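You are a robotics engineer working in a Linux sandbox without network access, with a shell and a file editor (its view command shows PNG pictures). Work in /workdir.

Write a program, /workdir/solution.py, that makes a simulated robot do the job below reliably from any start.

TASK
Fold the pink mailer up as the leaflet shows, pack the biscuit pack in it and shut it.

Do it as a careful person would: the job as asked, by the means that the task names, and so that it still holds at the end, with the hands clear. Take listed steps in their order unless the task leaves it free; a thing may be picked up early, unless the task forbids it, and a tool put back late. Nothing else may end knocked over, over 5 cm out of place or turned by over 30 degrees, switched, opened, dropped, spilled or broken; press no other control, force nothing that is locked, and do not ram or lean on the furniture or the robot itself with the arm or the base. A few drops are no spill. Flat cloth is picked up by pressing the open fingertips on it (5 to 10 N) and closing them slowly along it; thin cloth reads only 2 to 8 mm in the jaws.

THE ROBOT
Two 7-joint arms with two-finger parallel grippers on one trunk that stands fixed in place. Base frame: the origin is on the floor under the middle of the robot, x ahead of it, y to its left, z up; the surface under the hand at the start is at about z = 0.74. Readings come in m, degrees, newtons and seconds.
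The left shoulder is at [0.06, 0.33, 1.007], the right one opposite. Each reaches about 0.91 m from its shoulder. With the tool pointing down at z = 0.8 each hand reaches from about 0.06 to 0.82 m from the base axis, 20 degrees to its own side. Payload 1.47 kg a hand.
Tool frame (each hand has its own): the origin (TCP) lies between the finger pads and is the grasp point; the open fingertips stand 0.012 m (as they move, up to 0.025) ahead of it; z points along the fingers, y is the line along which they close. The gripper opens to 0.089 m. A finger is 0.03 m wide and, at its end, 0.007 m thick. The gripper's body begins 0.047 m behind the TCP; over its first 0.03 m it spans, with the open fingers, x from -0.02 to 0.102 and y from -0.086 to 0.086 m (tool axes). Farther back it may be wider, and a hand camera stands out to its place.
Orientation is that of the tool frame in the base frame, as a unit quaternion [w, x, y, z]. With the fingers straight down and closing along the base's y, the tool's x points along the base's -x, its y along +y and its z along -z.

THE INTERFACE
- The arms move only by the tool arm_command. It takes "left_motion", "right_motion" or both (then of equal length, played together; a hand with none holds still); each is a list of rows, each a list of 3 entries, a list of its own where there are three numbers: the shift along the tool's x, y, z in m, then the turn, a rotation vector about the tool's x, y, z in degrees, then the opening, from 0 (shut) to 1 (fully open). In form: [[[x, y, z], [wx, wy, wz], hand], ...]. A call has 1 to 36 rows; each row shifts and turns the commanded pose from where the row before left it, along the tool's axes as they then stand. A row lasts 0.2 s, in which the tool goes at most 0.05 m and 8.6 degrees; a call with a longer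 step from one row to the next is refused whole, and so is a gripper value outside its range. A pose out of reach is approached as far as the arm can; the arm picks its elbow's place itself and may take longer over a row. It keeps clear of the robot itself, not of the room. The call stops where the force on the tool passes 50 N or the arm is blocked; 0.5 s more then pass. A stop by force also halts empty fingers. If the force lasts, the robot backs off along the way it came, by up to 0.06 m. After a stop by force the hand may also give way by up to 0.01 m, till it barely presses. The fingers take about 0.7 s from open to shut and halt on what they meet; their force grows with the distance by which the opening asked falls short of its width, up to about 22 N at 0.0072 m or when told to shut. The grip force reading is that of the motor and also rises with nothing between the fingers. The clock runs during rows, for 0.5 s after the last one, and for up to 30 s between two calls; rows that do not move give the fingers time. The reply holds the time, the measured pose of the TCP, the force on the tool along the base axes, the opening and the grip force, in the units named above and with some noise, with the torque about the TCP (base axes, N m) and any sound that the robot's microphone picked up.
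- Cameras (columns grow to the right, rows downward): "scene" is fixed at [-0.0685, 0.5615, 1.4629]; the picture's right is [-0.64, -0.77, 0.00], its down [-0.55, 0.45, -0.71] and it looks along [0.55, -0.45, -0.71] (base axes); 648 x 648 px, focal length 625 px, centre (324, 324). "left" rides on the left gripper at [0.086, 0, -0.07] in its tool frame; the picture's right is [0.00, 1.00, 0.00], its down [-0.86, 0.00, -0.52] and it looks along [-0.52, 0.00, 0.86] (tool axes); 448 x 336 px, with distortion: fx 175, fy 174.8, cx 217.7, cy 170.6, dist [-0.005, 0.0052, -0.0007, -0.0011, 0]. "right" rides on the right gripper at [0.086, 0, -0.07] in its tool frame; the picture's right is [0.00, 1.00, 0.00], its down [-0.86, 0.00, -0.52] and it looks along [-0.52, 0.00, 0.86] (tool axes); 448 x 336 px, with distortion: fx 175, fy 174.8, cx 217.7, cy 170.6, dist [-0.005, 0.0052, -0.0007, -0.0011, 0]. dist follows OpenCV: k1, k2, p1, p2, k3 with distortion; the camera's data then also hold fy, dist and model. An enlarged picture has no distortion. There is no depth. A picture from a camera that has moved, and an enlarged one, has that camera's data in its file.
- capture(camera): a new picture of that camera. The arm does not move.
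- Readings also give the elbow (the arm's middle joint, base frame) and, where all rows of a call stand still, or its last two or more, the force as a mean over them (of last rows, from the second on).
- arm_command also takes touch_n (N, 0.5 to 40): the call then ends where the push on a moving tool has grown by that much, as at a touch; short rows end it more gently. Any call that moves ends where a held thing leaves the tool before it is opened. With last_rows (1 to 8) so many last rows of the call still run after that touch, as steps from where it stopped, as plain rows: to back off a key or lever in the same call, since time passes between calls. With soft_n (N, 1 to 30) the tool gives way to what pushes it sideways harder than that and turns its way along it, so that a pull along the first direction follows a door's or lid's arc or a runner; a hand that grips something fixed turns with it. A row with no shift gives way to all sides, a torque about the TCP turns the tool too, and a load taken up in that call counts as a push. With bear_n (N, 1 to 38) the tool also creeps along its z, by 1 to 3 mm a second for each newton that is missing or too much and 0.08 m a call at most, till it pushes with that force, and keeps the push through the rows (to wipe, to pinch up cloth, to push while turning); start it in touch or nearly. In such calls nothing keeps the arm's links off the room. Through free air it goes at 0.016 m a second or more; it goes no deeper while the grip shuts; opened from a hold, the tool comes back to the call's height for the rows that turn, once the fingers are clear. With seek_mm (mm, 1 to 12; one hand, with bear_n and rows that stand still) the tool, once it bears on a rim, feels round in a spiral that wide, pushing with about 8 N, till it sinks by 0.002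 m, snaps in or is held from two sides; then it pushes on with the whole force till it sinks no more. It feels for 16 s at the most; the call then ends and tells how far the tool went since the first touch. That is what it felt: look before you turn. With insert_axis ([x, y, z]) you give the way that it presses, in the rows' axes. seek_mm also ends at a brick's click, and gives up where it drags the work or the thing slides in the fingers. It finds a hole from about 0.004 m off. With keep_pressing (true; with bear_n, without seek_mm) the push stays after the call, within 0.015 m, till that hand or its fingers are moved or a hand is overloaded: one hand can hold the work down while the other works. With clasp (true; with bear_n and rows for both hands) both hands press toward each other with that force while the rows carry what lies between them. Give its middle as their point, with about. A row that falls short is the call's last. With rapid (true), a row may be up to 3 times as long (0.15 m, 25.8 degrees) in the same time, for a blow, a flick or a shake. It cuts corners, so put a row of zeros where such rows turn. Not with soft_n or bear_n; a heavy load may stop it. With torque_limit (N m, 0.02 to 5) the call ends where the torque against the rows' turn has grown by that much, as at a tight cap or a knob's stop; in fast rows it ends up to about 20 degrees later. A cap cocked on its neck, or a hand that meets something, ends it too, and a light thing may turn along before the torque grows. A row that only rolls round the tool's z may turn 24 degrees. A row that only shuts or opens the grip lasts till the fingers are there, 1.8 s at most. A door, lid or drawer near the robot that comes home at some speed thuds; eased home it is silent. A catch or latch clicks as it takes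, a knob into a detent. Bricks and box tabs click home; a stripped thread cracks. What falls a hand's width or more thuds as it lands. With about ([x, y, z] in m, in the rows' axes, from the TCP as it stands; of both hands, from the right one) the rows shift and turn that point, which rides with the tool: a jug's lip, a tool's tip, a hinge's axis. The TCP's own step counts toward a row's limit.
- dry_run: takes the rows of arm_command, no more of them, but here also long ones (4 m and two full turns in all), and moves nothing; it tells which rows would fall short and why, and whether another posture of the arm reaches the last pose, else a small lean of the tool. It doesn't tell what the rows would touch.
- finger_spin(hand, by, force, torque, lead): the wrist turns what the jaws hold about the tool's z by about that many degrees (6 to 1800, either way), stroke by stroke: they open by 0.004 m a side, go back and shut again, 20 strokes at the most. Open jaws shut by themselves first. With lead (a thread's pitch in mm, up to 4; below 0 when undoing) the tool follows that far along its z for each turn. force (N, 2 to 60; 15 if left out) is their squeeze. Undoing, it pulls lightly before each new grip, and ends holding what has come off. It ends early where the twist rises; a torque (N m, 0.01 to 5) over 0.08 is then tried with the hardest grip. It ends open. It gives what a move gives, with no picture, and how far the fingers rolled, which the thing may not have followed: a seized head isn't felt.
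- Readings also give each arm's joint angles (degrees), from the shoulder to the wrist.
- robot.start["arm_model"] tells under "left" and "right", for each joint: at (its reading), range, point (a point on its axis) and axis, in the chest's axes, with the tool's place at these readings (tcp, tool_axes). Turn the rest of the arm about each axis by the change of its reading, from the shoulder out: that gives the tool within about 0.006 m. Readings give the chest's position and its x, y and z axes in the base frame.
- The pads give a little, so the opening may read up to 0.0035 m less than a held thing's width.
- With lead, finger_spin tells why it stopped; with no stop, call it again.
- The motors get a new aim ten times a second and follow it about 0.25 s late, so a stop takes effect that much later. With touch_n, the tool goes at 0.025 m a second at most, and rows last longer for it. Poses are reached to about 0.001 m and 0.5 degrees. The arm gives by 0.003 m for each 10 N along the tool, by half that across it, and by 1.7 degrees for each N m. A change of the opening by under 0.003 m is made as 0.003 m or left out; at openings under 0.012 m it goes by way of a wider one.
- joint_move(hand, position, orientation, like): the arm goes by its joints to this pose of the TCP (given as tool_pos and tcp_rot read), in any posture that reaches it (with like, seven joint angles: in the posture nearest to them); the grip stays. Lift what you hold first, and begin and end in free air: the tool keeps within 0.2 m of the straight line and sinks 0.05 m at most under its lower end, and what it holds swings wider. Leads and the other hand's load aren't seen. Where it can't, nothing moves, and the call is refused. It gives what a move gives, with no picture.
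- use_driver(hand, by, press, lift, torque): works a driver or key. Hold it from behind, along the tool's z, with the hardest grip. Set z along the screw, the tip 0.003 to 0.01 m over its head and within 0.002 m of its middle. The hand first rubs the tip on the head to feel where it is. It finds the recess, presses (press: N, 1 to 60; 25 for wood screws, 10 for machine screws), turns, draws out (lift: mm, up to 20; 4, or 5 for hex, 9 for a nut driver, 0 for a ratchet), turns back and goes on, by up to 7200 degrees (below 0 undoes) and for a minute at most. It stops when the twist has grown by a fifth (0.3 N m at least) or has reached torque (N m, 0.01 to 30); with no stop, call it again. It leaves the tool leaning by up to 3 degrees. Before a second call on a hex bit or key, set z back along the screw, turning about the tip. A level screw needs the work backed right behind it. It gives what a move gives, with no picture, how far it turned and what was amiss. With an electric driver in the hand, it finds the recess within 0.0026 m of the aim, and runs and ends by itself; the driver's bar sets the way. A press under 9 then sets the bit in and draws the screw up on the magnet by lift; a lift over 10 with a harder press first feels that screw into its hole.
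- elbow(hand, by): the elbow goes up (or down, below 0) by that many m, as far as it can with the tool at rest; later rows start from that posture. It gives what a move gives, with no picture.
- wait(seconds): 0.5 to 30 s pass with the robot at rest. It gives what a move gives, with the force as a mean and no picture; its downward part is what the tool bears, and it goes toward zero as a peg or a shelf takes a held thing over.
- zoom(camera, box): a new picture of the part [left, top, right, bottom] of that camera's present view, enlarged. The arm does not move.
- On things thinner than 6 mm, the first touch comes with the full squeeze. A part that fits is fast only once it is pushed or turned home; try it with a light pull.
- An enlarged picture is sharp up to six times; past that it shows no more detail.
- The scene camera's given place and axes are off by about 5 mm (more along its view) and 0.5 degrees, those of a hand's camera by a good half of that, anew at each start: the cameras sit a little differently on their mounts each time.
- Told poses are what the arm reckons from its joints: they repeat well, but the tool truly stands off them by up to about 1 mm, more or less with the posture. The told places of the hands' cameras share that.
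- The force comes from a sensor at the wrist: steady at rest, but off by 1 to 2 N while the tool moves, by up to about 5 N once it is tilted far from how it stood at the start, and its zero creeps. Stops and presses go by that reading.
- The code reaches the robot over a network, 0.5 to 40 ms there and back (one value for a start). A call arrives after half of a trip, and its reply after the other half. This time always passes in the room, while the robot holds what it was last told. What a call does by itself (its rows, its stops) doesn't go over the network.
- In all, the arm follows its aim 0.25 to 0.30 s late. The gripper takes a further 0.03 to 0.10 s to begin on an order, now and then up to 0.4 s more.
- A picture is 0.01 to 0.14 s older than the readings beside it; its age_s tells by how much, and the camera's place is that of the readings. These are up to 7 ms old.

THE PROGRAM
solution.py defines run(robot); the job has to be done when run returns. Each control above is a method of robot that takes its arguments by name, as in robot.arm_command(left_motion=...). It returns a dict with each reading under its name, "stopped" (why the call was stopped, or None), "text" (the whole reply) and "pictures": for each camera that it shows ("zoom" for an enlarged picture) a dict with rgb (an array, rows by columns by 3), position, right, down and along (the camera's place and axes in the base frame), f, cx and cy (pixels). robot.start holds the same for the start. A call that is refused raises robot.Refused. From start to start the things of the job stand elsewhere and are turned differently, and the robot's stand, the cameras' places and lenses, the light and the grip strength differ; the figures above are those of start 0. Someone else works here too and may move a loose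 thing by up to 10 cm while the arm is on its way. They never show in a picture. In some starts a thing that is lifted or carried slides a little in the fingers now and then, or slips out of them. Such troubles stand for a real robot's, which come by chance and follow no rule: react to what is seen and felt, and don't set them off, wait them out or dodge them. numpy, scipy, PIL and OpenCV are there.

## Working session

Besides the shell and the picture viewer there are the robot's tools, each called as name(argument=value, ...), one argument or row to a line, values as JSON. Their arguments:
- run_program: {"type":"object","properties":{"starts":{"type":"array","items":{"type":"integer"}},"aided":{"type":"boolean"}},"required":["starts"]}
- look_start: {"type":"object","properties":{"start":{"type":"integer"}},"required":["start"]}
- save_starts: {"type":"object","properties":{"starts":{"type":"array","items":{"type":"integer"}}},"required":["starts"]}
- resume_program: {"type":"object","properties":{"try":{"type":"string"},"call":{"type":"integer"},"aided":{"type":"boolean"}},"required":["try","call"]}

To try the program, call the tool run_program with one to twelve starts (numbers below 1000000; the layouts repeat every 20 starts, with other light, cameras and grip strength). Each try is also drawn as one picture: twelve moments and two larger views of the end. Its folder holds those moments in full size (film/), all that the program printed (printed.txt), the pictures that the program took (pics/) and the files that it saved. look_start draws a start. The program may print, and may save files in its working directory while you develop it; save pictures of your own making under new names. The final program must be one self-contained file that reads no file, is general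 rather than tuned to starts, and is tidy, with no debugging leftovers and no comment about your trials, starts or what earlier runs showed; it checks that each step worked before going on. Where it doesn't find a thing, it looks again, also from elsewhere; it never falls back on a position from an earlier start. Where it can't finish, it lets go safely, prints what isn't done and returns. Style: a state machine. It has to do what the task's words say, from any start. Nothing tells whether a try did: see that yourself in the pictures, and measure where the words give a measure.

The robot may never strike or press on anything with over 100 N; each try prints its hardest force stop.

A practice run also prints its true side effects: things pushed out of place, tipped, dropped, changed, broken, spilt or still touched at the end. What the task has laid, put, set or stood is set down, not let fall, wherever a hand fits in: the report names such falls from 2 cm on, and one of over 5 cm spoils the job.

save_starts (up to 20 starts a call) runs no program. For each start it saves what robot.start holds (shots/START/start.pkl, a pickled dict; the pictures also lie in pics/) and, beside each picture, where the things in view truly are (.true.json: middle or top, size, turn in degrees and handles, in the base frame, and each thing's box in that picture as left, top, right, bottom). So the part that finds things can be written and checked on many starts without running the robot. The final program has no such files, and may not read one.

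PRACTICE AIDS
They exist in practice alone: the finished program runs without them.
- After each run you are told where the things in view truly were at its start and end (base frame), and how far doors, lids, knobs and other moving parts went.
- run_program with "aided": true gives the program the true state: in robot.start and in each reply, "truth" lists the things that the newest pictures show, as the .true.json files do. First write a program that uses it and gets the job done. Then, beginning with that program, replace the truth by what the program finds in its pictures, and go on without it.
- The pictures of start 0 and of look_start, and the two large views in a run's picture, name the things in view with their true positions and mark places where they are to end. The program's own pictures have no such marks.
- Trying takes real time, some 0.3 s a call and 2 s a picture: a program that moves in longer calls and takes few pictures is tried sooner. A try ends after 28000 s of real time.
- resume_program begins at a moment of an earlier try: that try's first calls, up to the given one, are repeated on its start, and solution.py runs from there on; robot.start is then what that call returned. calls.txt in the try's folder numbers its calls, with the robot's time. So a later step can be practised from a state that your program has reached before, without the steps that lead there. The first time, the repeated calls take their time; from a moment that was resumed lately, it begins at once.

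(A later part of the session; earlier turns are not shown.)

```bash
cd /workdir && cat src/p2.py
```

```text
# ---------------------------------------------------------------- pictures

def rim_points(panel, outline, sense=1):
    """Points every 6 mm along an outline, with the directions that lead away from the pink."""
    corners = np.array(outline, np.float32)
    sense *= np.sign(cv2.contourArea(corners, True))
    for start, line in zip(corners, np.roll(corners, -1, 0) - corners):
        length = np.linalg.norm(line)
        count = round(length / 6)
        for part in range(count):
            yield (NAMES.index(panel), *(start + line * (part + 0.5) / count), 0,
                   sense * line[1] / length, -sense * line[0] / length, 0)


def chart_blank():
    """Which panel each spot of the flat blank belongs to, in half millimetres."""
    chart = np.full((760, 860), -1, np.int8)
    for index, outline in [*enumerate(panel.outline for panel in PANELS.values()), *((-1, slot) for slot in SLOTS)]:
        cv2.fillPoly(chart, [np.round((np.array(outline)[:, ::-1] + [215, 120]) * 2).astype(int)], index)
    return chart


def panel_at(u, v):
    return CHART[np.clip(2 * u + 240.5, 0, 759).astype(int), np.clip(2 * v + 430.5, 0, 859).astype(int)]


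CHART = chart_blank()
CARD_RIMS = [*(row for name, panel in PANELS.items() for row in rim_points(name, panel.outline)),
             *(row for slot in SLOTS for row in rim_points('base', slot, -1))]
PRINT_RIMS = [row for radius, sense in ((25.9, -1), (11.9, 1)) for row in rim_points(
    'lid', [(156.6, 46.3) + radius * bearing(a)[:2] for a in np.linspace(0, 360, round(radius), False)], sense)]
RIM_PANEL, RIM, RIM_OUTWARD = np.split(np.array(CARD_RIMS + PRINT_RIMS), [1, 4], 1)
RIM_PANEL = RIM_PANEL.ravel().astype(int)
RIM_PRINTED = np.arange(len(RIM)) >= len(CARD_RIMS)
RIM_CUT = panel_at(*(RIM + RIM_OUTWARD).T[:2]) < 0
Edges = namedtuple('Edges', 'index flat pixels outward length depth')


class Picture:
    """An undistorted picture, its camera, and the edges in it at which pink ends."""

    def __init__(self, camera, data):
        self.camera, self.rgb = camera, data['rgb'].astype(np.float32)
        self.place = np.array(data['position']) * 1000
        self.axes = np.transpose([data['right'], data['down'], data['along']])
        self.f, self.centre = data['f'], np.array([data['cx'], data['cy']]) - 0.5
        self.size = np.array(self.rgb.shape[1::-1])
        pink = cv2.GaussianBlur(self.rgb @ np.float32([0.5, -1, 0.5]), (0, 0), 1)
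        light = cv2.GaussianBlur(self.rgb.mean(2), (0, 0), 4) + 25
        self.pink = pink / light
        self.fall = -np.dstack(np.gradient(pink)[::-1]) / light[..., None]
        colour = cv2.GaussianBlur(self.rgb[..., 0] - self.rgb[..., 1:].min(2), (0, 0), 2) / light
        self.coloured = np.clip((colour - 0.12) / 0.12, 0.2, 1)
        self.maps = {}

    def pose(self, seat):
        """The camera's true place and axes, given its seat: a shift and a turn off the told ones."""
        return self.place + self.axes @ seat[:3], self.axes @ turn(seat[3:], 1)

    def project(self, seen):
        return seen[..., :2] / np.maximum(seen[..., 2:], 1) * self.f + self.centre

    def rays(self, pixels):
        return np.c_[(pixels - self.centre) / self.f, np.ones(len(pixels))]

    def in_the_open(self, pixels):
        """Near 1 on card or wood, low where the black and white robot may be in the way."""
        return self.coloured[tuple(np.clip(pixels + 0.5, 0, self.size - 1).astype(int).T[::-1])]

    def match(self, pixels, outward, slack):
        """How clearly pink ends within slack pixels of these places, in about these directions."""
        if slack not in self.maps:
            fall = -np.dstack(np.gradient(np.clip(self.pink, 0.03, 0.19))[::-1])
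            steep = np.linalg.norm(fall, axis=2)
            clear = np.clip((steep - 0.008) / 0.014, 0, 1)
            disc = cv2.getStructuringElement(cv2.MORPH_ELLIPSE, (2 * slack + 1,) * 2)
            self.maps[slack] = np.pad([
                cv2.dilate(cv2.blur(clear * (fall @ np.float32(cos_sin(15 * k)) > 0.95 * steep), (3, 3)), disc)
                for k in range(24)], ((0, 0), (1, 1), (1, 1)))
        x, y = np.moveaxis(np.clip(pixels + 1.5, 0, self.size + 1).astype(int), -1, 0)
        way = np.round(np.arctan2(outward[..., 1], outward[..., 0]) * 12 / np.pi).astype(int) % 24
        return self.maps[slack][way, y, x]

    def nearest_edge(self, pixels, outward, slack):
        """How far along these directions pink really ends, and how clearly it does."""
        steps = np.arange(-slack - 1, slack + 1.1, 0.5)
        spots = (pixels[:, None] + steps[:, None] * outward[:, None]).astype(np.float32)
        fall = cv2.remap(self.fall, spots, None, cv2.INTER_LINEAR)
        along = (fall * outward[:, None]).sum(2)
        left, middle, right = along[:, :-2], along[:, 1:-1], along[:, 2:]
        peak = (middle >= left) & (middle > right) & (middle > 0.85 * np.linalg.norm(fall, axis=2)[:, 1:-1])
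        clear = np.clip((middle - 0.01) / 0.015, 0, 1) * peak
        best = np.arange(len(pixels)), np.argmax(clear * np.exp(-(steps[1:-1] / slack) ** 2), 1)
        finer = 0.25 * (left - right)[best] / np.minimum((left + right - 2 * middle)[best], -1e-9)
        return steps[1:-1][best[1]] + np.clip(finer, -0.25, 0.25), clear[best]


# ---------------------------------------------------------------- fitting the mailer to pictures

SWEEPS = {'front': (-4, 125, 3), 'back': (-3, 120, 1.5), 'lid': (-50, 97, 1.5), 'tuck': (-12, 125, 3),
          'ear': (-36, 130, 4), 'wing': (-16, 130, 4), 'outer': (-2, 97, 2), 'top': (0, 100, 3), 'inner': (0, 110, 4)}


def branch(crease):
    """The panels that move with a crease."""
    return [crease] + [name for child in CREASES if PANELS[child].parent == crease for name in branch(child)]


def leeway(place, creases, seat):
    """How far the mailer's place, its creases and the cameras' seats may stray in a fit."""
    return {'x': place, 'y': place, 'heading': place / 3, 'rock': 0.2,
            **{crease: 8 if crease in creases else 1 for crease in CREASES},
            **{(camera, k): seat if k < 3 else seat / 8 for camera in CAMERAS for k in range(6)}}


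class Fit:
    """The mailer's place and crease angles, and the cameras' seats, that explain some pictures.

    A half folded blank can also rock on its back crease, so that it lies on its lid end.
    """

    def __init__(self, pictures, mailer, seats):
        self.pictures = pictures
        self.state = dict(x=mailer.origin[0], y=mailer.origin[1], heading=mailer.heading, rock=0, **mailer.angles)
        self.state.update({(camera, k): seats[camera][k] for camera in CAMERAS for k in range(6)})

    @staticmethod
    def seat(state, camera):
        return np.array([state[camera, k] for k in range(6)])

    def frames(self, state):
        """Per picture, the rotations and shifts that take the flat panels into the camera's frame."""
        bends, shifts = map(np.array, zip(*fold(state).values()))
        rock, level = turn(Y, state['rock']), turn(Z, state['heading'])
        origin = [state['x'], state['y'], TABLE] + level @ (52.5 * (X - rock[:, 0]))
        frames = []
        for picture in self.pictures:
            place, axes = picture.pose(self.seat(state, picture.camera))
            whole = axes.T @ level @ rock
            frames.append((whole @ bends, shifts @ whole.T + (origin - place) @ axes))
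        return frames

    @staticmethod
    def seen(frame, index, flat):
        axes, shifts = frame
        return np.einsum('nij,nj->ni', axes[RIM_PANEL[index]], flat) + shifts[RIM_PANEL[index]]

    def edges(self, picture, frame, margin=3):
        """The rim points in sight at which pink should end: at the room, a cut edge or the print."""
        axes, shifts = frame
        eye = -np.einsum('pji,pj->pi', axes, shifts) - CARD / 2 * Z
        facing = np.sign(eye[RIM_PANEL, 2])[:, None] * Z
        index, flat = np.arange(len(RIM)), RIM + CARD / 2 * (Z + facing)
        seen = self.seen(frame, index, flat)
        pixels = picture.project(seen)
        keep = ((seen[:, 2] > 50) & np.all((pixels > margin) & (pixels < picture.size - 1 - margin), 1)
                & ~(RIM_PRINTED & (facing[:, 2] > 0)))
        index, flat, pixels, depth, facing = index[keep], flat[keep], pixels[keep], seen[keep, 2], facing[keep]
        along, out, through = (picture.project(self.seen(frame, index, flat + way)) - pixels for way in (
            np.cross(Z, RIM_OUTWARD[index]), RIM_OUTWARD[index], -CARD * facing))
        length = 6 * np.linalg.norm(along, axis=1)
        outward = along[:, ::-1] * [6, -6] / (length[:, None] + 1e-9)
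        outward *= np.sign((outward * out).sum(1))[:, None]
        cut = RIM_CUT[index] & ((through * outward).sum(1) > 1.8)
        near = Edges(index, flat, pixels, outward, np.minimum(length, 9), depth)
        far = near._replace(flat=flat - CARD * facing, pixels=pixels + through, outward=-outward)
        edges = Edges(*(np.r_[a, b[cut]] for a, b in zip(near, far)))

        def first_hit(pixels):
            rays = picture.rays(pixels) @ axes
            reach, panels = -eye[:, 2:] / (rays[..., 2] + 1e-12), np.arange(len(PANELS))[:, None]
            hit = panel_at(eye[:, :1] + reach * rays[..., 0], eye[:, 1:2] + reach * rays[..., 1]) == panels
            return np.where(hit & (reach > 0) & (RIM_PANEL[edges.index] != panels), reach, np.inf).min(0)

        inside, outside = first_hit(edges.pixels - 2 * edges.outward), first_hit(edges.pixels + 2 * edges.outward)
        count = len(index)
        keep = (np.minimum(inside, outside) > edges.depth - 1) & np.r_[
            cut | RIM_PRINTED[index] | np.isinf(outside[:count]), np.isfinite(inside[count:])]
        edges = Edges(*(part[keep] for part in edges))
        crowd = np.maximum(0, 1 - cdist(edges.pixels, edges.pixels) / 9) * (edges.outward @ edges.outward.T > 0.8)
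        return edges._replace(length=edges.length / np.maximum(1, crowd @ edges.length / 9))

    def score(self, state):
        """The length of rim that the pictures confirm, less some for rim that they refute."""
        total = 0
        for picture, frame in zip(self.pictures, self.frames(state)):
            edges = self.edges(picture, frame)
            match = picture.match(edges.pixels, edges.outward, 2)
            total += edges.length @ (match - np.maximum(0, 0.6 - match) * picture.in_the_open(edges.pixels))
        return total

    def choose(self, changes):
        """Take on the best of some changes to the state, if any is for the better."""
        self.state = max(({**self.state, **change} for change in [{}, *changes]), key=self.score)

    def slide(self, reach, swing, step, slack):
        """Shift and turn the whole mailer to where most of its rims meet edges."""
        s = self.state
        grid = np.arange(-reach, reach + 1, step)
        shifts = np.array([(s['x'] + x, s['y'] + y, 0) for x in grid for y in grid])
        twists = np.linspace(-swing, swing, 2 * round(2.5 * swing / step) + 1)
        scores = np.zeros((len(twists), len(shifts)))
        for picture, frame in zip(self.pictures, self.frames(s)):
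            edges = self.edges(picture, frame, -2 * reach)
            place, axes = picture.pose(self.seat(s, picture.camera))
            points = self.seen(frame, edges.index, edges.flat) @ axes.T + place - [s['x'], s['y'], 0]
            beyond = edges.outward @ axes[:, :2].T
            for row, twist in zip(scores, twists):
                pixels = picture.project((shifts - place)[:, None] @ axes + points @ turn(Z, twist).T @ axes)
                row += picture.match(pixels, beyond @ turn(Z, twist).T @ axes, slack) @ edges.length
        n, k = np.unravel_index(scores.argmax(), scores.shape)
        self.state = {**s, 'x': shifts[k, 0], 'y': shifts[k, 1], 'heading': s['heading'] + twists[n]}

    def sweep(self, creases, seat):
        """Try each crease through its whole range, beginning from the expected and from other shapes."""
        start, results = self.state, []
        chained = [c for c in creases if PANELS[c].parent in creases or len(set(branch(c)) & set(creases)) > 1]
        for guess in [{}] + [dict.fromkeys(chained, angle) for angle in (0, 45) if chained]:
            self.state = {**start, **guess}
            for _ in range(2):
                for crease in sorted(creases, key=CREASES.index):
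                    angles = np.arange(*SWEEPS[crease.split()[-1]])
                    self.choose({crease: angle} for angle in angles)
                    if crease == 'back':
                        self.choose({'back': a, 'rock': rock} for a in angles[(angles > 0) & (angles < 40)]
                                    for rock in (0, a))
                self.refine(leeway(4, creases, seat), (4, 3, 2))
            results.append(self.state)
        self.state = max(results, key=lambda state: self.score(state) + 15 * (state is results[0]))

    def refine(self, spread, slacks=(5, 3, 2, 2)):
        """Draw the rims onto the nearest edges; spread tells how far each unknown may plausibly stray."""
        names, sigma = list(spread), np.array(list(spread.values()))
        start = np.array([self.state[name] for name in names])
        change = np.zeros(len(names))

        def state_at(change):
            return {**self.state, **dict(zip(names, start + sigma * change))}

        for slack in slacks:
            frames = self.frames(state_at(change))
            found = [self.edges(*pair) for pair in zip(self.pictures, frames)]
            found = [(n, edges) for n, edges in enumerate(found) if len(edges.index)]
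            if not found:
                return

            def offsets(frames):
                return np.concatenate([((self.pictures[n].project(self.seen(frames[n], e.index, e.flat)) - e.pixels)
                                        * e.outward).sum(1) for n, e in found])

            slopes = np.transpose([offsets(self.frames(state_at(change + 1e-3 * unit))) * 1e3
                                   for unit in np.eye(len(names))])
            gaps, clear = np.hstack([self.pictures[n].nearest_edge(e.pixels, e.outward, slack) for n, e in found])
            noise = np.concatenate([np.hypot(0.6, 0.5 * self.pictures[n].f / e.depth) for n, e in found])
            trust = clear * np.concatenate([e.length for _, e in found]) / 24 / noise ** 2
            step = np.zeros(len(names))
            for _ in range(5):
                weights = trust / (1 + ((gaps - slopes @ step) / (0.4 * slack * noise)) ** 2)
                step = np.linalg.solve(slopes.T * weights @ slopes + np.eye(len(names)),
                                       slopes.T @ (weights * gaps) - change)
            change += step
        self.state = state_at(change)

    def evidence(self):
        """Per picture and panel, the length of rim that is confirmed and the length that is refuted."""
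        lengths = np.zeros((2, len(self.pictures), len(PANELS)))
        for n, (picture, frame) in enumerate(zip(self.pictures, self.frames(self.state))):
            edges = self.edges(picture, frame)
            if len(edges.index):
                gaps, clear = picture.nearest_edge(edges.pixels, edges.outward, 2)
                found = (abs(gaps) < np.hypot(1, picture.f / edges.depth)) & (clear > 0.3)
                for row, share in zip(lengths, (found, ~found * picture.in_the_open(edges.pixels))):
                    np.add.at(row[n], RIM_PANEL[edges.index], edges.length * share)
        return lengths

    def holds(self):
        confirmed, refuted = self.evidence().sum((1, 2))
        return confirmed > 300 + 1.5 * refuted

    def confirmed(self, creases):
        """The angles of these creases; not a number for one whose panels are not seen to be there."""
        lengths, angles = self.evidence().sum(1), {}
        for crease in creases:
            confirmed, refuted = lengths[:, [NAMES.index(name) for name in branch(crease)]].sum(1)
            angles[crease] = self.state[crease] if confirmed > 15 + 0.7 * refuted else np.nan
        return angles

    def tell(self, mailer):
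        mailer.put(self.state['x'], self.state['y'], self.state['heading'])
        mailer.angles.update({crease: self.state[crease] for crease in CREASES})


# ---------------------------------------------------------------- the pack

def draw_pack():
    """Points on the pack and their pinkness: a pink, a brown and a green ring, and a green label."""
    along, across = (grid.ravel() for grid in np.mgrid[-60:61:3, -21:22:3])
    ring = [np.hypot(along - middle, across) for middle in (-39, 0, 39)]
    label = (along > 8) & (along < 31)
    pink = np.select([label, *((radius > 5) & (radius < 17) for radius in ring)], [-1.1, 1, 0.2, -0.9])
    return np.c_[along, across, np.where(label, 21, 13)], pink


PACK_POINTS, PACK_PATTERN = draw_pack()
Pack = namedtuple('Pack', 'centre along likeness')


def pack_likeness(pink):
    """Correlation of sampled pinkness with the pack's, over its whole length and over each end."""
    total = 0
    for part in (abs(PACK_POINTS[:, 0]) < 65, PACK_POINTS[:, 0] < 0, PACK_POINTS[:, 0] >= 0):
        pattern = PACK_PATTERN[part] - PACK_PATTERN[part].mean()
        total += pink[:, part] @ pattern / part.sum() / pattern.std() / np.hypot(pink[:, part].std(1), 0.02)
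    return total / 3


def match_pack(picture, seat, floor):
    """The best match for the pack, lying level on a height, round the green patches of a picture."""
    place, axes = picture.pose(seat)
    _, _, stats, middles = cv2.connectedComponentsWithStats((picture.pink < -0.13).astype(np.uint8))
    best = Pack(None, None, 0)

    def match(centre, reach, step, bearings):
        grid = np.arange(-reach, reach + 0.1, step)
        found = []
        for along in bearings:
            centres = centre(along) + np.array([(x, y, 0) for x in grid for y in grid])
            pixels = picture.project((centres[:, None] + PACK_POINTS @ turn(Z, along).T - place) @ axes)
            pink = np.clip(cv2.remap(picture.pink, pixels.astype(np.float32), None, cv2.INTER_LINEAR), -0.3, 0.3)
            likeness = pack_likeness(pink)
            found.append(Pack(centres[likeness.argmax()], along, likeness.max()))
        return max(found, key=lambda pack: pack.likeness)

    for patch in 1 + np.argsort(-stats[1:, cv2.CC_STAT_AREA])[:4]:
        ray = axes @ picture.rays(middles[patch][None])[0]
        green = place + ray * (floor + 17 - place[2]) / min(ray[2], -0.1) - 17 * Z
        rough = match(lambda along: green - 29 * bearing(along), 12, 4, range(0, 360, 10))
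        fine = match(lambda along: rough.centre, 4, 1, rough.along + np.arange(-10, 11))
        best = max(best, fine, key=lambda pack: pack.likeness)
    return best


# ---------------------------------------------------------------- the eyes

class Eyes:
    """Takes pictures, and keeps the knowledge of the mailer and of the cameras' seats up to date."""

    def __init__(self, robot, arms):
        self.robot, self.arms = robot, arms
        self.seats = {camera: np.zeros(6) for camera in CAMERAS}
        self.lenses = {}
        for camera, data in robot.start['pictures'].items():
            place, axes = np.array(data['position']) * 1000, np.transpose([data['right'], data['down'], data['along']])
            if camera in SIDE:
                place, axes = (place - arms.point(camera)) @ arms.axes(camera), arms.axes(camera).T @ axes
            self.lenses[camera] = place, axes, data['f'], (data['cx'], data['cy']), data['rgb'].shape[1::-1]

    def view(self, camera, points=None):
        """An enlarged picture of the part of the view that holds these points, or of all of it."""
        place, axes, f, centre, size = self.lenses[camera]
        box = whole = np.r_[0, 0, size]
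        if points is not None:
            if camera in SIDE:
                points = (points - self.arms.point(camera)) @ self.arms.axes(camera)
            seen = (points - place) @ axes
            pixels = seen[:, :2] / np.maximum(seen[:, 2:], 1) * f + centre
            box = np.clip(np.r_[pixels.min(0) - 25, pixels.max(0) + 25], 0, [*size, *size])
        box = box if min(box[2:] - box[:2]) > 60 else whole
        return Picture(camera, self.robot.zoom(camera=camera, box=box.astype(int).tolist())['pictures']['zoom'])

    def search(self, mailer, reach, creases):
        """Look for the mailer with all cameras, far round the place where it is thought to be."""
        fit = Fit([self.view(camera) for camera in CAMERAS], mailer, self.seats)
        fit.slide(reach, 60, 12, 6)
        fit.refine(leeway(15, (), 1), (8, 6, 4))
        fit.sweep(creases, 3)
        if fit.holds():
            fit.tell(mailer)
        return fit.holds()

    def calibrate(self, mailer, pictures):
        """Learn from pictures of the flat blank, taken from all round, how the cameras really sit."""
        fit = Fit(pictures, mailer, dict.fromkeys(CAMERAS, np.zeros(6)))
        fit.refine({**leeway(10, (), 4), **dict.fromkeys(CREASES, 0.2)}, (8, 6, 4, 3, 2, 2))
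        confirmed, refuted = fit.evidence().sum(2)
        if np.any((confirmed < 3 * refuted + 100) & [picture.camera in SIDE for picture in pictures]):
            raise Setback('the views of the blank do not agree')
        self.seats = {camera: fit.seat(fit.state, camera) for camera in CAMERAS}
        fit.tell(mailer)

    def measure(self, mailer, cameras, creases):
        """Find the mailer's exact place and the angles of some creases."""
        fit = Fit([self.view(camera, mailer.corners()) for camera in cameras], mailer, self.seats)
        fit.slide(12, 6, 3, 2)
        fit.refine(leeway(4, (), 0.4), (4, 3))
        fit.sweep(creases, 0.4)
        if not fit.holds():
            raise Setback('the mailer is not as it was expected')
        fit.tell(mailer)
        return fit.confirmed(creases)

    def find_pack(self, camera, floor=TABLE, near=None):
        """The pack as one camera sees it, or None."""
        around = None if near is None else near + 90 * np.array([X, -X, Y, -Y])
        pack = match_pack(self.view(camera, around), self.seats[camera], floor)
        return pack if pack.likeness > 0.68 else None
```

```bash
cd /workdir && cat src/p3.py src/dev.py
```

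```text
# ---------------------------------------------------------------- the arms

class Arms:
    """Moves the hands through steps that are given in the base frame."""

    def __init__(self, robot):
        self.robot = robot
        self.reading = robot.start
        self.model = robot.start['arm_model']
        self.chest = np.array(robot.start['chest position']) * 1000
        self.chest_axes = np.array(robot.start['chest axes']).T
        self.goal = {}
        self.heard = ''
        for hand in SIDE:
            self.settle(hand, min(1.0, self.width(hand) / SPAN))

    def point(self, hand):
        return np.array(self.reading[f'{hand}_tool_pos']) * 1000

    def axes(self, hand):
        w, *xyz = self.reading[f'{hand}_tcp_rot']
        return Rotation.from_quat([*xyz, w]).as_matrix()

    def force(self, hand):
        return np.array(self.reading[f'{hand}_contact_force'])

    def width(self, hand):
        return self.reading[f'{hand}_width'] * 1000

    def shoulder(self, hand):
        return self.chest + self.chest_axes @ self.model[hand]['point'][0] * 1000

    def give(self, hand):
        """How far the hand yields to each newton that pushes it up: the arm swings outward too."""
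        outward = (self.point(hand) - self.shoulder(hand)) * [1, 1, 0]
        return 0.27 * outward / np.linalg.norm(outward) + 0.5 * Z

    def settle(self, hand, opening):
        """Take the measured pose as the commanded one, as the robot does after a stop."""
        self.goal[hand] = Step(self.point(hand), self.axes(hand), opening)

    def shifted(self, hand, shift, rows=1):
        return Step(self.goal[hand].point + shift, rows=rows)

    def wait(self, seconds):
        self.reading = self.robot.wait(seconds=seconds)

    def track(self, hand, steps, speed, spin):
        """One pose for each row of 0.2 s along the steps."""
        poses, last = [], self.goal[hand]
        for step in steps:
            step = Step(*(old if new is None else new for old, new in zip(last, step)))
            shift, twist = step.point - last.point, turn_between(last.axes, step.axes)
            seconds = max(np.linalg.norm(shift) / speed, np.linalg.norm(twist) / spin)
            count = max(step.rows, int(np.ceil(seconds / 0.2 - 1e-6)))
            poses += [Step(last.point + shift * part, last.axes @ turn(twist, part),
                           last.opening + (step.opening - last.opening) * part)
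                      for part in np.arange(1, count + 1) / count]
            last = step
        return poses

    def move(self, hand, *steps, speed=200, spin=40):
        self.move_both({hand: steps}, speed, spin)

    def move_both(self, paths, speed=200, spin=40):
        """Play the paths together; a stop by force or a pose out of reach is a setback."""
        tracks = {hand: self.track(hand, steps, speed, spin) for hand, steps in paths.items()}
        for _ in range(12):
            count = min(36, max(map(len, tracks.values())))
            if not count:
                return
            played = {hand: (poses + [(poses or [self.goal[hand]])[-1]] * count)[:count]
                      for hand, poses in tracks.items()}
            stop = self.play(played)
            if stop:
                row = re.search(r'row (\d+)', stop)
                done = min(count, int(row[1])) - 1 if row else count - 1
                for hand, poses in played.items():
                    self.settle(hand, poses[done].opening)
                if 'left the tool' not in stop:
                    raise Setback(stop)
                tracks = {hand: self.track(hand, [poses[done]._replace(rows=2)], speed, spin)
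                          + tracks[hand][done + 1:] for hand, poses in played.items()}
            else:
                tracks = {hand: poses[count:] for hand, poses in tracks.items()}
                self.check_reached(played)
        raise Setback('the move was stopped again and again')

    def play(self, tracks):
        motions = {}
        for hand, poses in tracks.items():
            rows = motions[f'{hand}_motion'] = []
            for pose in poses:
                last, self.goal[hand] = self.goal[hand], pose
                rows.append([(last.axes.T @ (pose.point - last.point) / 1000).tolist(),
                             turn_between(last.axes, pose.axes).tolist(), float(np.clip(pose.opening, 0, 1))])
        self.reading = self.robot.arm_command(**motions)
        self.heard += ' '.join(re.findall(r'^heard.*', self.reading['text'], re.M))
        return self.reading['stopped']

    def check_reached(self, hands):
        worst = 0
        for hand in hands:
            miss = np.linalg.norm(self.point(hand) - self.goal[hand].point) - 1.2 * np.linalg.norm(self.force(hand))
            worst = max(worst, miss)
            if miss > 2:
                self.settle(hand, self.goal[hand].opening)
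        if worst > 8:
            raise Setback('a hand fell short of its place')

    def forward(self, hand, joints):
        model, axes, shift = self.model[hand], np.eye(3), np.zeros(3)
        for point, axis, at, joint in zip(model['point'], model['axis'], model['at'], joints):
            bend = turn(axis, joint - at)
            axes, shift = axes @ bend, shift + axes @ (point - bend @ point)
        return (self.chest + self.chest_axes @ (axes @ model['tcp'] + shift) * 1000,
                self.chest_axes @ axes @ np.transpose(model['tool_axes']))

    def posture(self, hand, step, seed=None):
        """Joint angles for a pose with the elbow up, the forearm unrolled and the limits far off."""
        low, high = np.transpose(self.model[hand]['range'])
        x, y, _ = step.point - self.shoulder(hand)
        swivel = self.model[hand]['axis'][0][2] * np.degrees(np.arctan2(y, x))

        def misfit(joints):
            point, axes = self.forward(hand, joints)
            return np.r_[point - step.point, 5 * turn_between(axes, step.axes), 0.02 * joints[2], 0.005 * joints[4],
                         0.03 * np.maximum(0, np.maximum(low + 20 - joints, joints - high + 20))]

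        seeds = [[swivel, 20, 0, 120, 0, pitch, roll] for pitch in (50, -45) for roll in (-120, 0, 120)]
        fits = [least_squares(misfit, joints, bounds=(low, high), max_nfev=30)
                for joints in (seeds if seed is None else [seed])]
        return min(fits, key=lambda fit: fit.cost).x

    def swing(self, hand, step, work=None):
        """Go through free air by the joints, into the posture that suits the work to follow."""
        like = self.posture(hand, step, work and self.posture(hand, work))
        *xyz, w = Rotation.from_matrix(step.axes).as_quat().tolist()
        self.reading = self.robot.joint_move(hand=hand, position=(step.point / 1000).tolist(),
                                             orientation=[w, *xyz], like=like.tolist())
        self.goal[hand] = Step(step.point, step.axes, self.goal[hand].opening)
        if self.reading['stopped']:
            self.settle(hand, self.goal[hand].opening)
            raise Setback(self.reading['stopped'])
        if step.opening != self.goal[hand].opening:
            self.move(hand, Step(opening=step.opening))




# ================================================================ dev
import pickle, builtins, traceback
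np.set_printoptions(precision=1, suppress=True, linewidth=200)
_log = open('log.txt', 'w')
def print(*a):
    _log.write(' '.join(str(x) for x in a).replace('[ ', '[').replace('  ', ' ') + '\n'); _log.flush()
TN = {'front wall': 'front', 'back wall': 'back', 'lid': 'lid', 'tuck flap': 'tuck'}
for _s in SIDE:
    TN.update({f'{_s} front ear': f'{_s} front ear', f'{_s} back ear': f'{_s} back ear', f'{_s} lid wing': f'{_s} wing',
               f'{_s} outer wall': f'{_s} outer', f'{_s} wall top': f'{_s} top', f'{_s} inner wall': f'{_s} inner'})
def ab(n): return ''.join(w[0] for w in n.split()).upper()
class Spy:
    def __init__(s, robot):
        s.r = robot; s.Refused = robot.Refused; s.start = dict(robot.start); s.n = 0; s.T = {}; s.ang = {}; s.clock = 0
        if 'arm_model' not in s.start:
            st = pickle.load(open('/workdir/shots/19/start.pkl', 'rb')); s.start['arm_model'] = st['arm_model']
        s.note(robot.start); s.last = robot.start
    def note(s, r):
        t = r.get('truth')
        if t:
            t = t['things'] if isinstance(t, dict) else t
            s.now = {x['name'].replace('pink mailer ', ''): x for x in t}; s.T.update(s.now)
            s.ang.update({TN[n]: x['now'] for n, x in s.now.items() if n in TN and 'now' in x})
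        if 'clock' in r: s.clock = r['clock']; s.last = r
    def __getattr__(s, name):
        def call(**kw):
            r = getattr(s.r, name)(**kw); s.n += 1; s.note(r)
            if r.get('stopped'): print('  STOP', s.n, r['stopped'][:110])
            h = re.findall(r'^heard.*', r.get('text', ''), re.M)
            if h: print('  ', s.n, *h)
            if name == 'joint_move' and VERBOSE: print('  jm', kw['hand'][0], np.round(kw['like']).astype(int), np.round(np.array(r[kw['hand'] + '_joint angles']) - kw['like']).astype(int))
            if name == 'arm_command' and VERBOSE:
                o = []
                for h in SIDE:
                    if h + '_motion' in kw:
                        f = np.array(r[h + '_contact_force']); q = np.array(r[h + '_joint angles'])
                        if np.linalg.norm(f) > 1.5 or abs(q[2]) > 25: o += [h[0], (JOB.mailer.axes.T @ f) if JOB.mailer else f, 'w%.1f' % (r[h + '_width'] * 1000)] + ([q.astype(int)] if abs(q[2]) > 25 else [])
                if o: print('  ', s.n, *o)
            if name in ('zoom', 'capture'):
                pic = r['pictures']['zoom' if name == 'zoom' else kw['camera']]
                m = JOB.mailer
                pickle.dump(dict(pic=pic, cam=kw['camera'], now=getattr(s, 'now', {}), T=dict(s.T), ang=dict(s.ang), state=STATE[0], tag=TAG[0], reading={k: v for k, v in s.last.items() if k.startswith(('left', 'right'))},
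                                 belief=(m.origin.copy(), m.heading, dict(m.angles)) if m else None), open('v%03d.pkl' % s.n, 'wb'))
            return r
        return call
    def pose(s):
        m = s.T['pink mailer']; return m['centre'][0] * 1000, m['centre'][1] * 1000, (m['yaw'] + 90 + 180) % 360 - 180
STATE = [None]; TAG = [None]; VERBOSE = 1
def show(spy):
    m = spy.T.get('pink mailer')
    return ('%.0f %.0f %.0f t%s ' % (*spy.pose(), m['tilt']) if m else '') + ' '.join('%s=%.0f' % (ab(n), a) for n, a in sorted(spy.ang.items()) if abs(a - SHOWN.get(n, 0)) > 1.5 and not SHOWN.update({n: a}))
SHOWN = {}
class TrueEyes(Eyes):
    def find_blank(s): return Mailer(*s.robot.pose())
    def calibrate(s, m, views): m.put(*s.robot.pose())
    def measure(s, m, hands, creases):
        TAG[0] = (s.robot.n, tuple(creases))
        for h in hands: s.view(h, m)
        TAG[0] = None
        m.put(*s.robot.pose()); m.angles.update(s.robot.ang); print('  look', s.robot.n, show(s.robot))
    def find_pack(s):
        s.view('right'); s.robot.capture(camera='scene'); t = s.robot.T['biscuit pack']; print('  pack', t['centre'], t['yaw'])
        return np.array(t['centre']) * 1000, t['yaw']
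def _wrap(name):
    f = getattr(Job, name)
    def g(self, *a):
        STATE[0] = (name, *a); print('==', name, *a, 'call', self.robot.n, 't=%.0f' % self.robot.clock)
        if self.mailer: pickle.dump(dict(state=STATE[0], mailer=vars(self.mailer), holding={h: (n, [tuple(x) for x in w]) for h, (n, w) in self.holding.items()}, goal={h: tuple(g) for h, g in self.arms.goal.items()}, level=self.level, n=self.robot.n, T=self.robot.T, ang=self.robot.ang, model=self.arms.model, eyes={k: v for k, v in vars(self.eyes).items() if k not in ('robot', 'arms')}), open('s%03d.pkl' % self.robot.n, 'wb'))
        if STOP_AT and STOP_AT(STATE[0], self): raise SystemExit
        return f(self, *a)
    setattr(Job, name, g)
for _n in 'survey crease_back crease_front fold_front fold_back carry fold_ear square_back raise_side roll_side fold_wing fold_tuck pack shut press_lid'.split(): _wrap(_n)
STOP_AT = None; RESUME = None; TRUTH = True; HOOK = None
def run(robot):
    global JOB
    st = pickle.load(open(RESUME, 'rb')) if RESUME else None
    if st and 'left_tool_pos' not in robot.start: robot.start = {**robot.start, **robot.arm_command(left_motion=[[[0, 0, 0], [0, 0, 0], float(st['goal']['left'][2])]])}; st['n'] += 1
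    spy = Spy(robot); JOB = job = Job(spy); state = ('survey',)
    if TRUTH: job.eyes = TrueEyes(spy, job.arms)
    if st:
        job.mailer = Mailer(0, 0, 0); vars(job.mailer).update(st['mailer']); state = st['state']; spy.n = st['n']; spy.T = {**st['T'], **spy.T}; spy.ang = {**st['ang'], **spy.ang}
        job.holding = {h: (n, [Step(*x) for x in w]) for h, (n, w) in st['holding'].items()}; job.arms.goal = {h: Step(*g) for h, g in st['goal'].items()}
        job.level = st.get('level'); job.arms.model = st['model']; vars(job.eyes).update(st['eyes'])
    try:
        if HOOK: state = HOOK(job) or state
        job.run(state)
    except SystemExit: pass
    except Exception: print(traceback.format_exc())
    print('end t=%.0f' % spy.clock, show(spy))
def stepwise(job, hand):
    """log true angles after every step of this hand's moves"""
    mv = job.arms.move
    def move(h, *steps, **kw):
        if h != hand or len(steps) < 4: return mv(h, *steps, **kw)
        for st in steps:
            mv(h, st, **kw); job.robot.capture(camera='scene'); m = job.mailer
            print('    tip', m.from_base(job.arms.point(h) + job.arms.goal[h].axes[:, 2] * finger_reach(0)), show(job.robot))
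    job.arms.move = move
```

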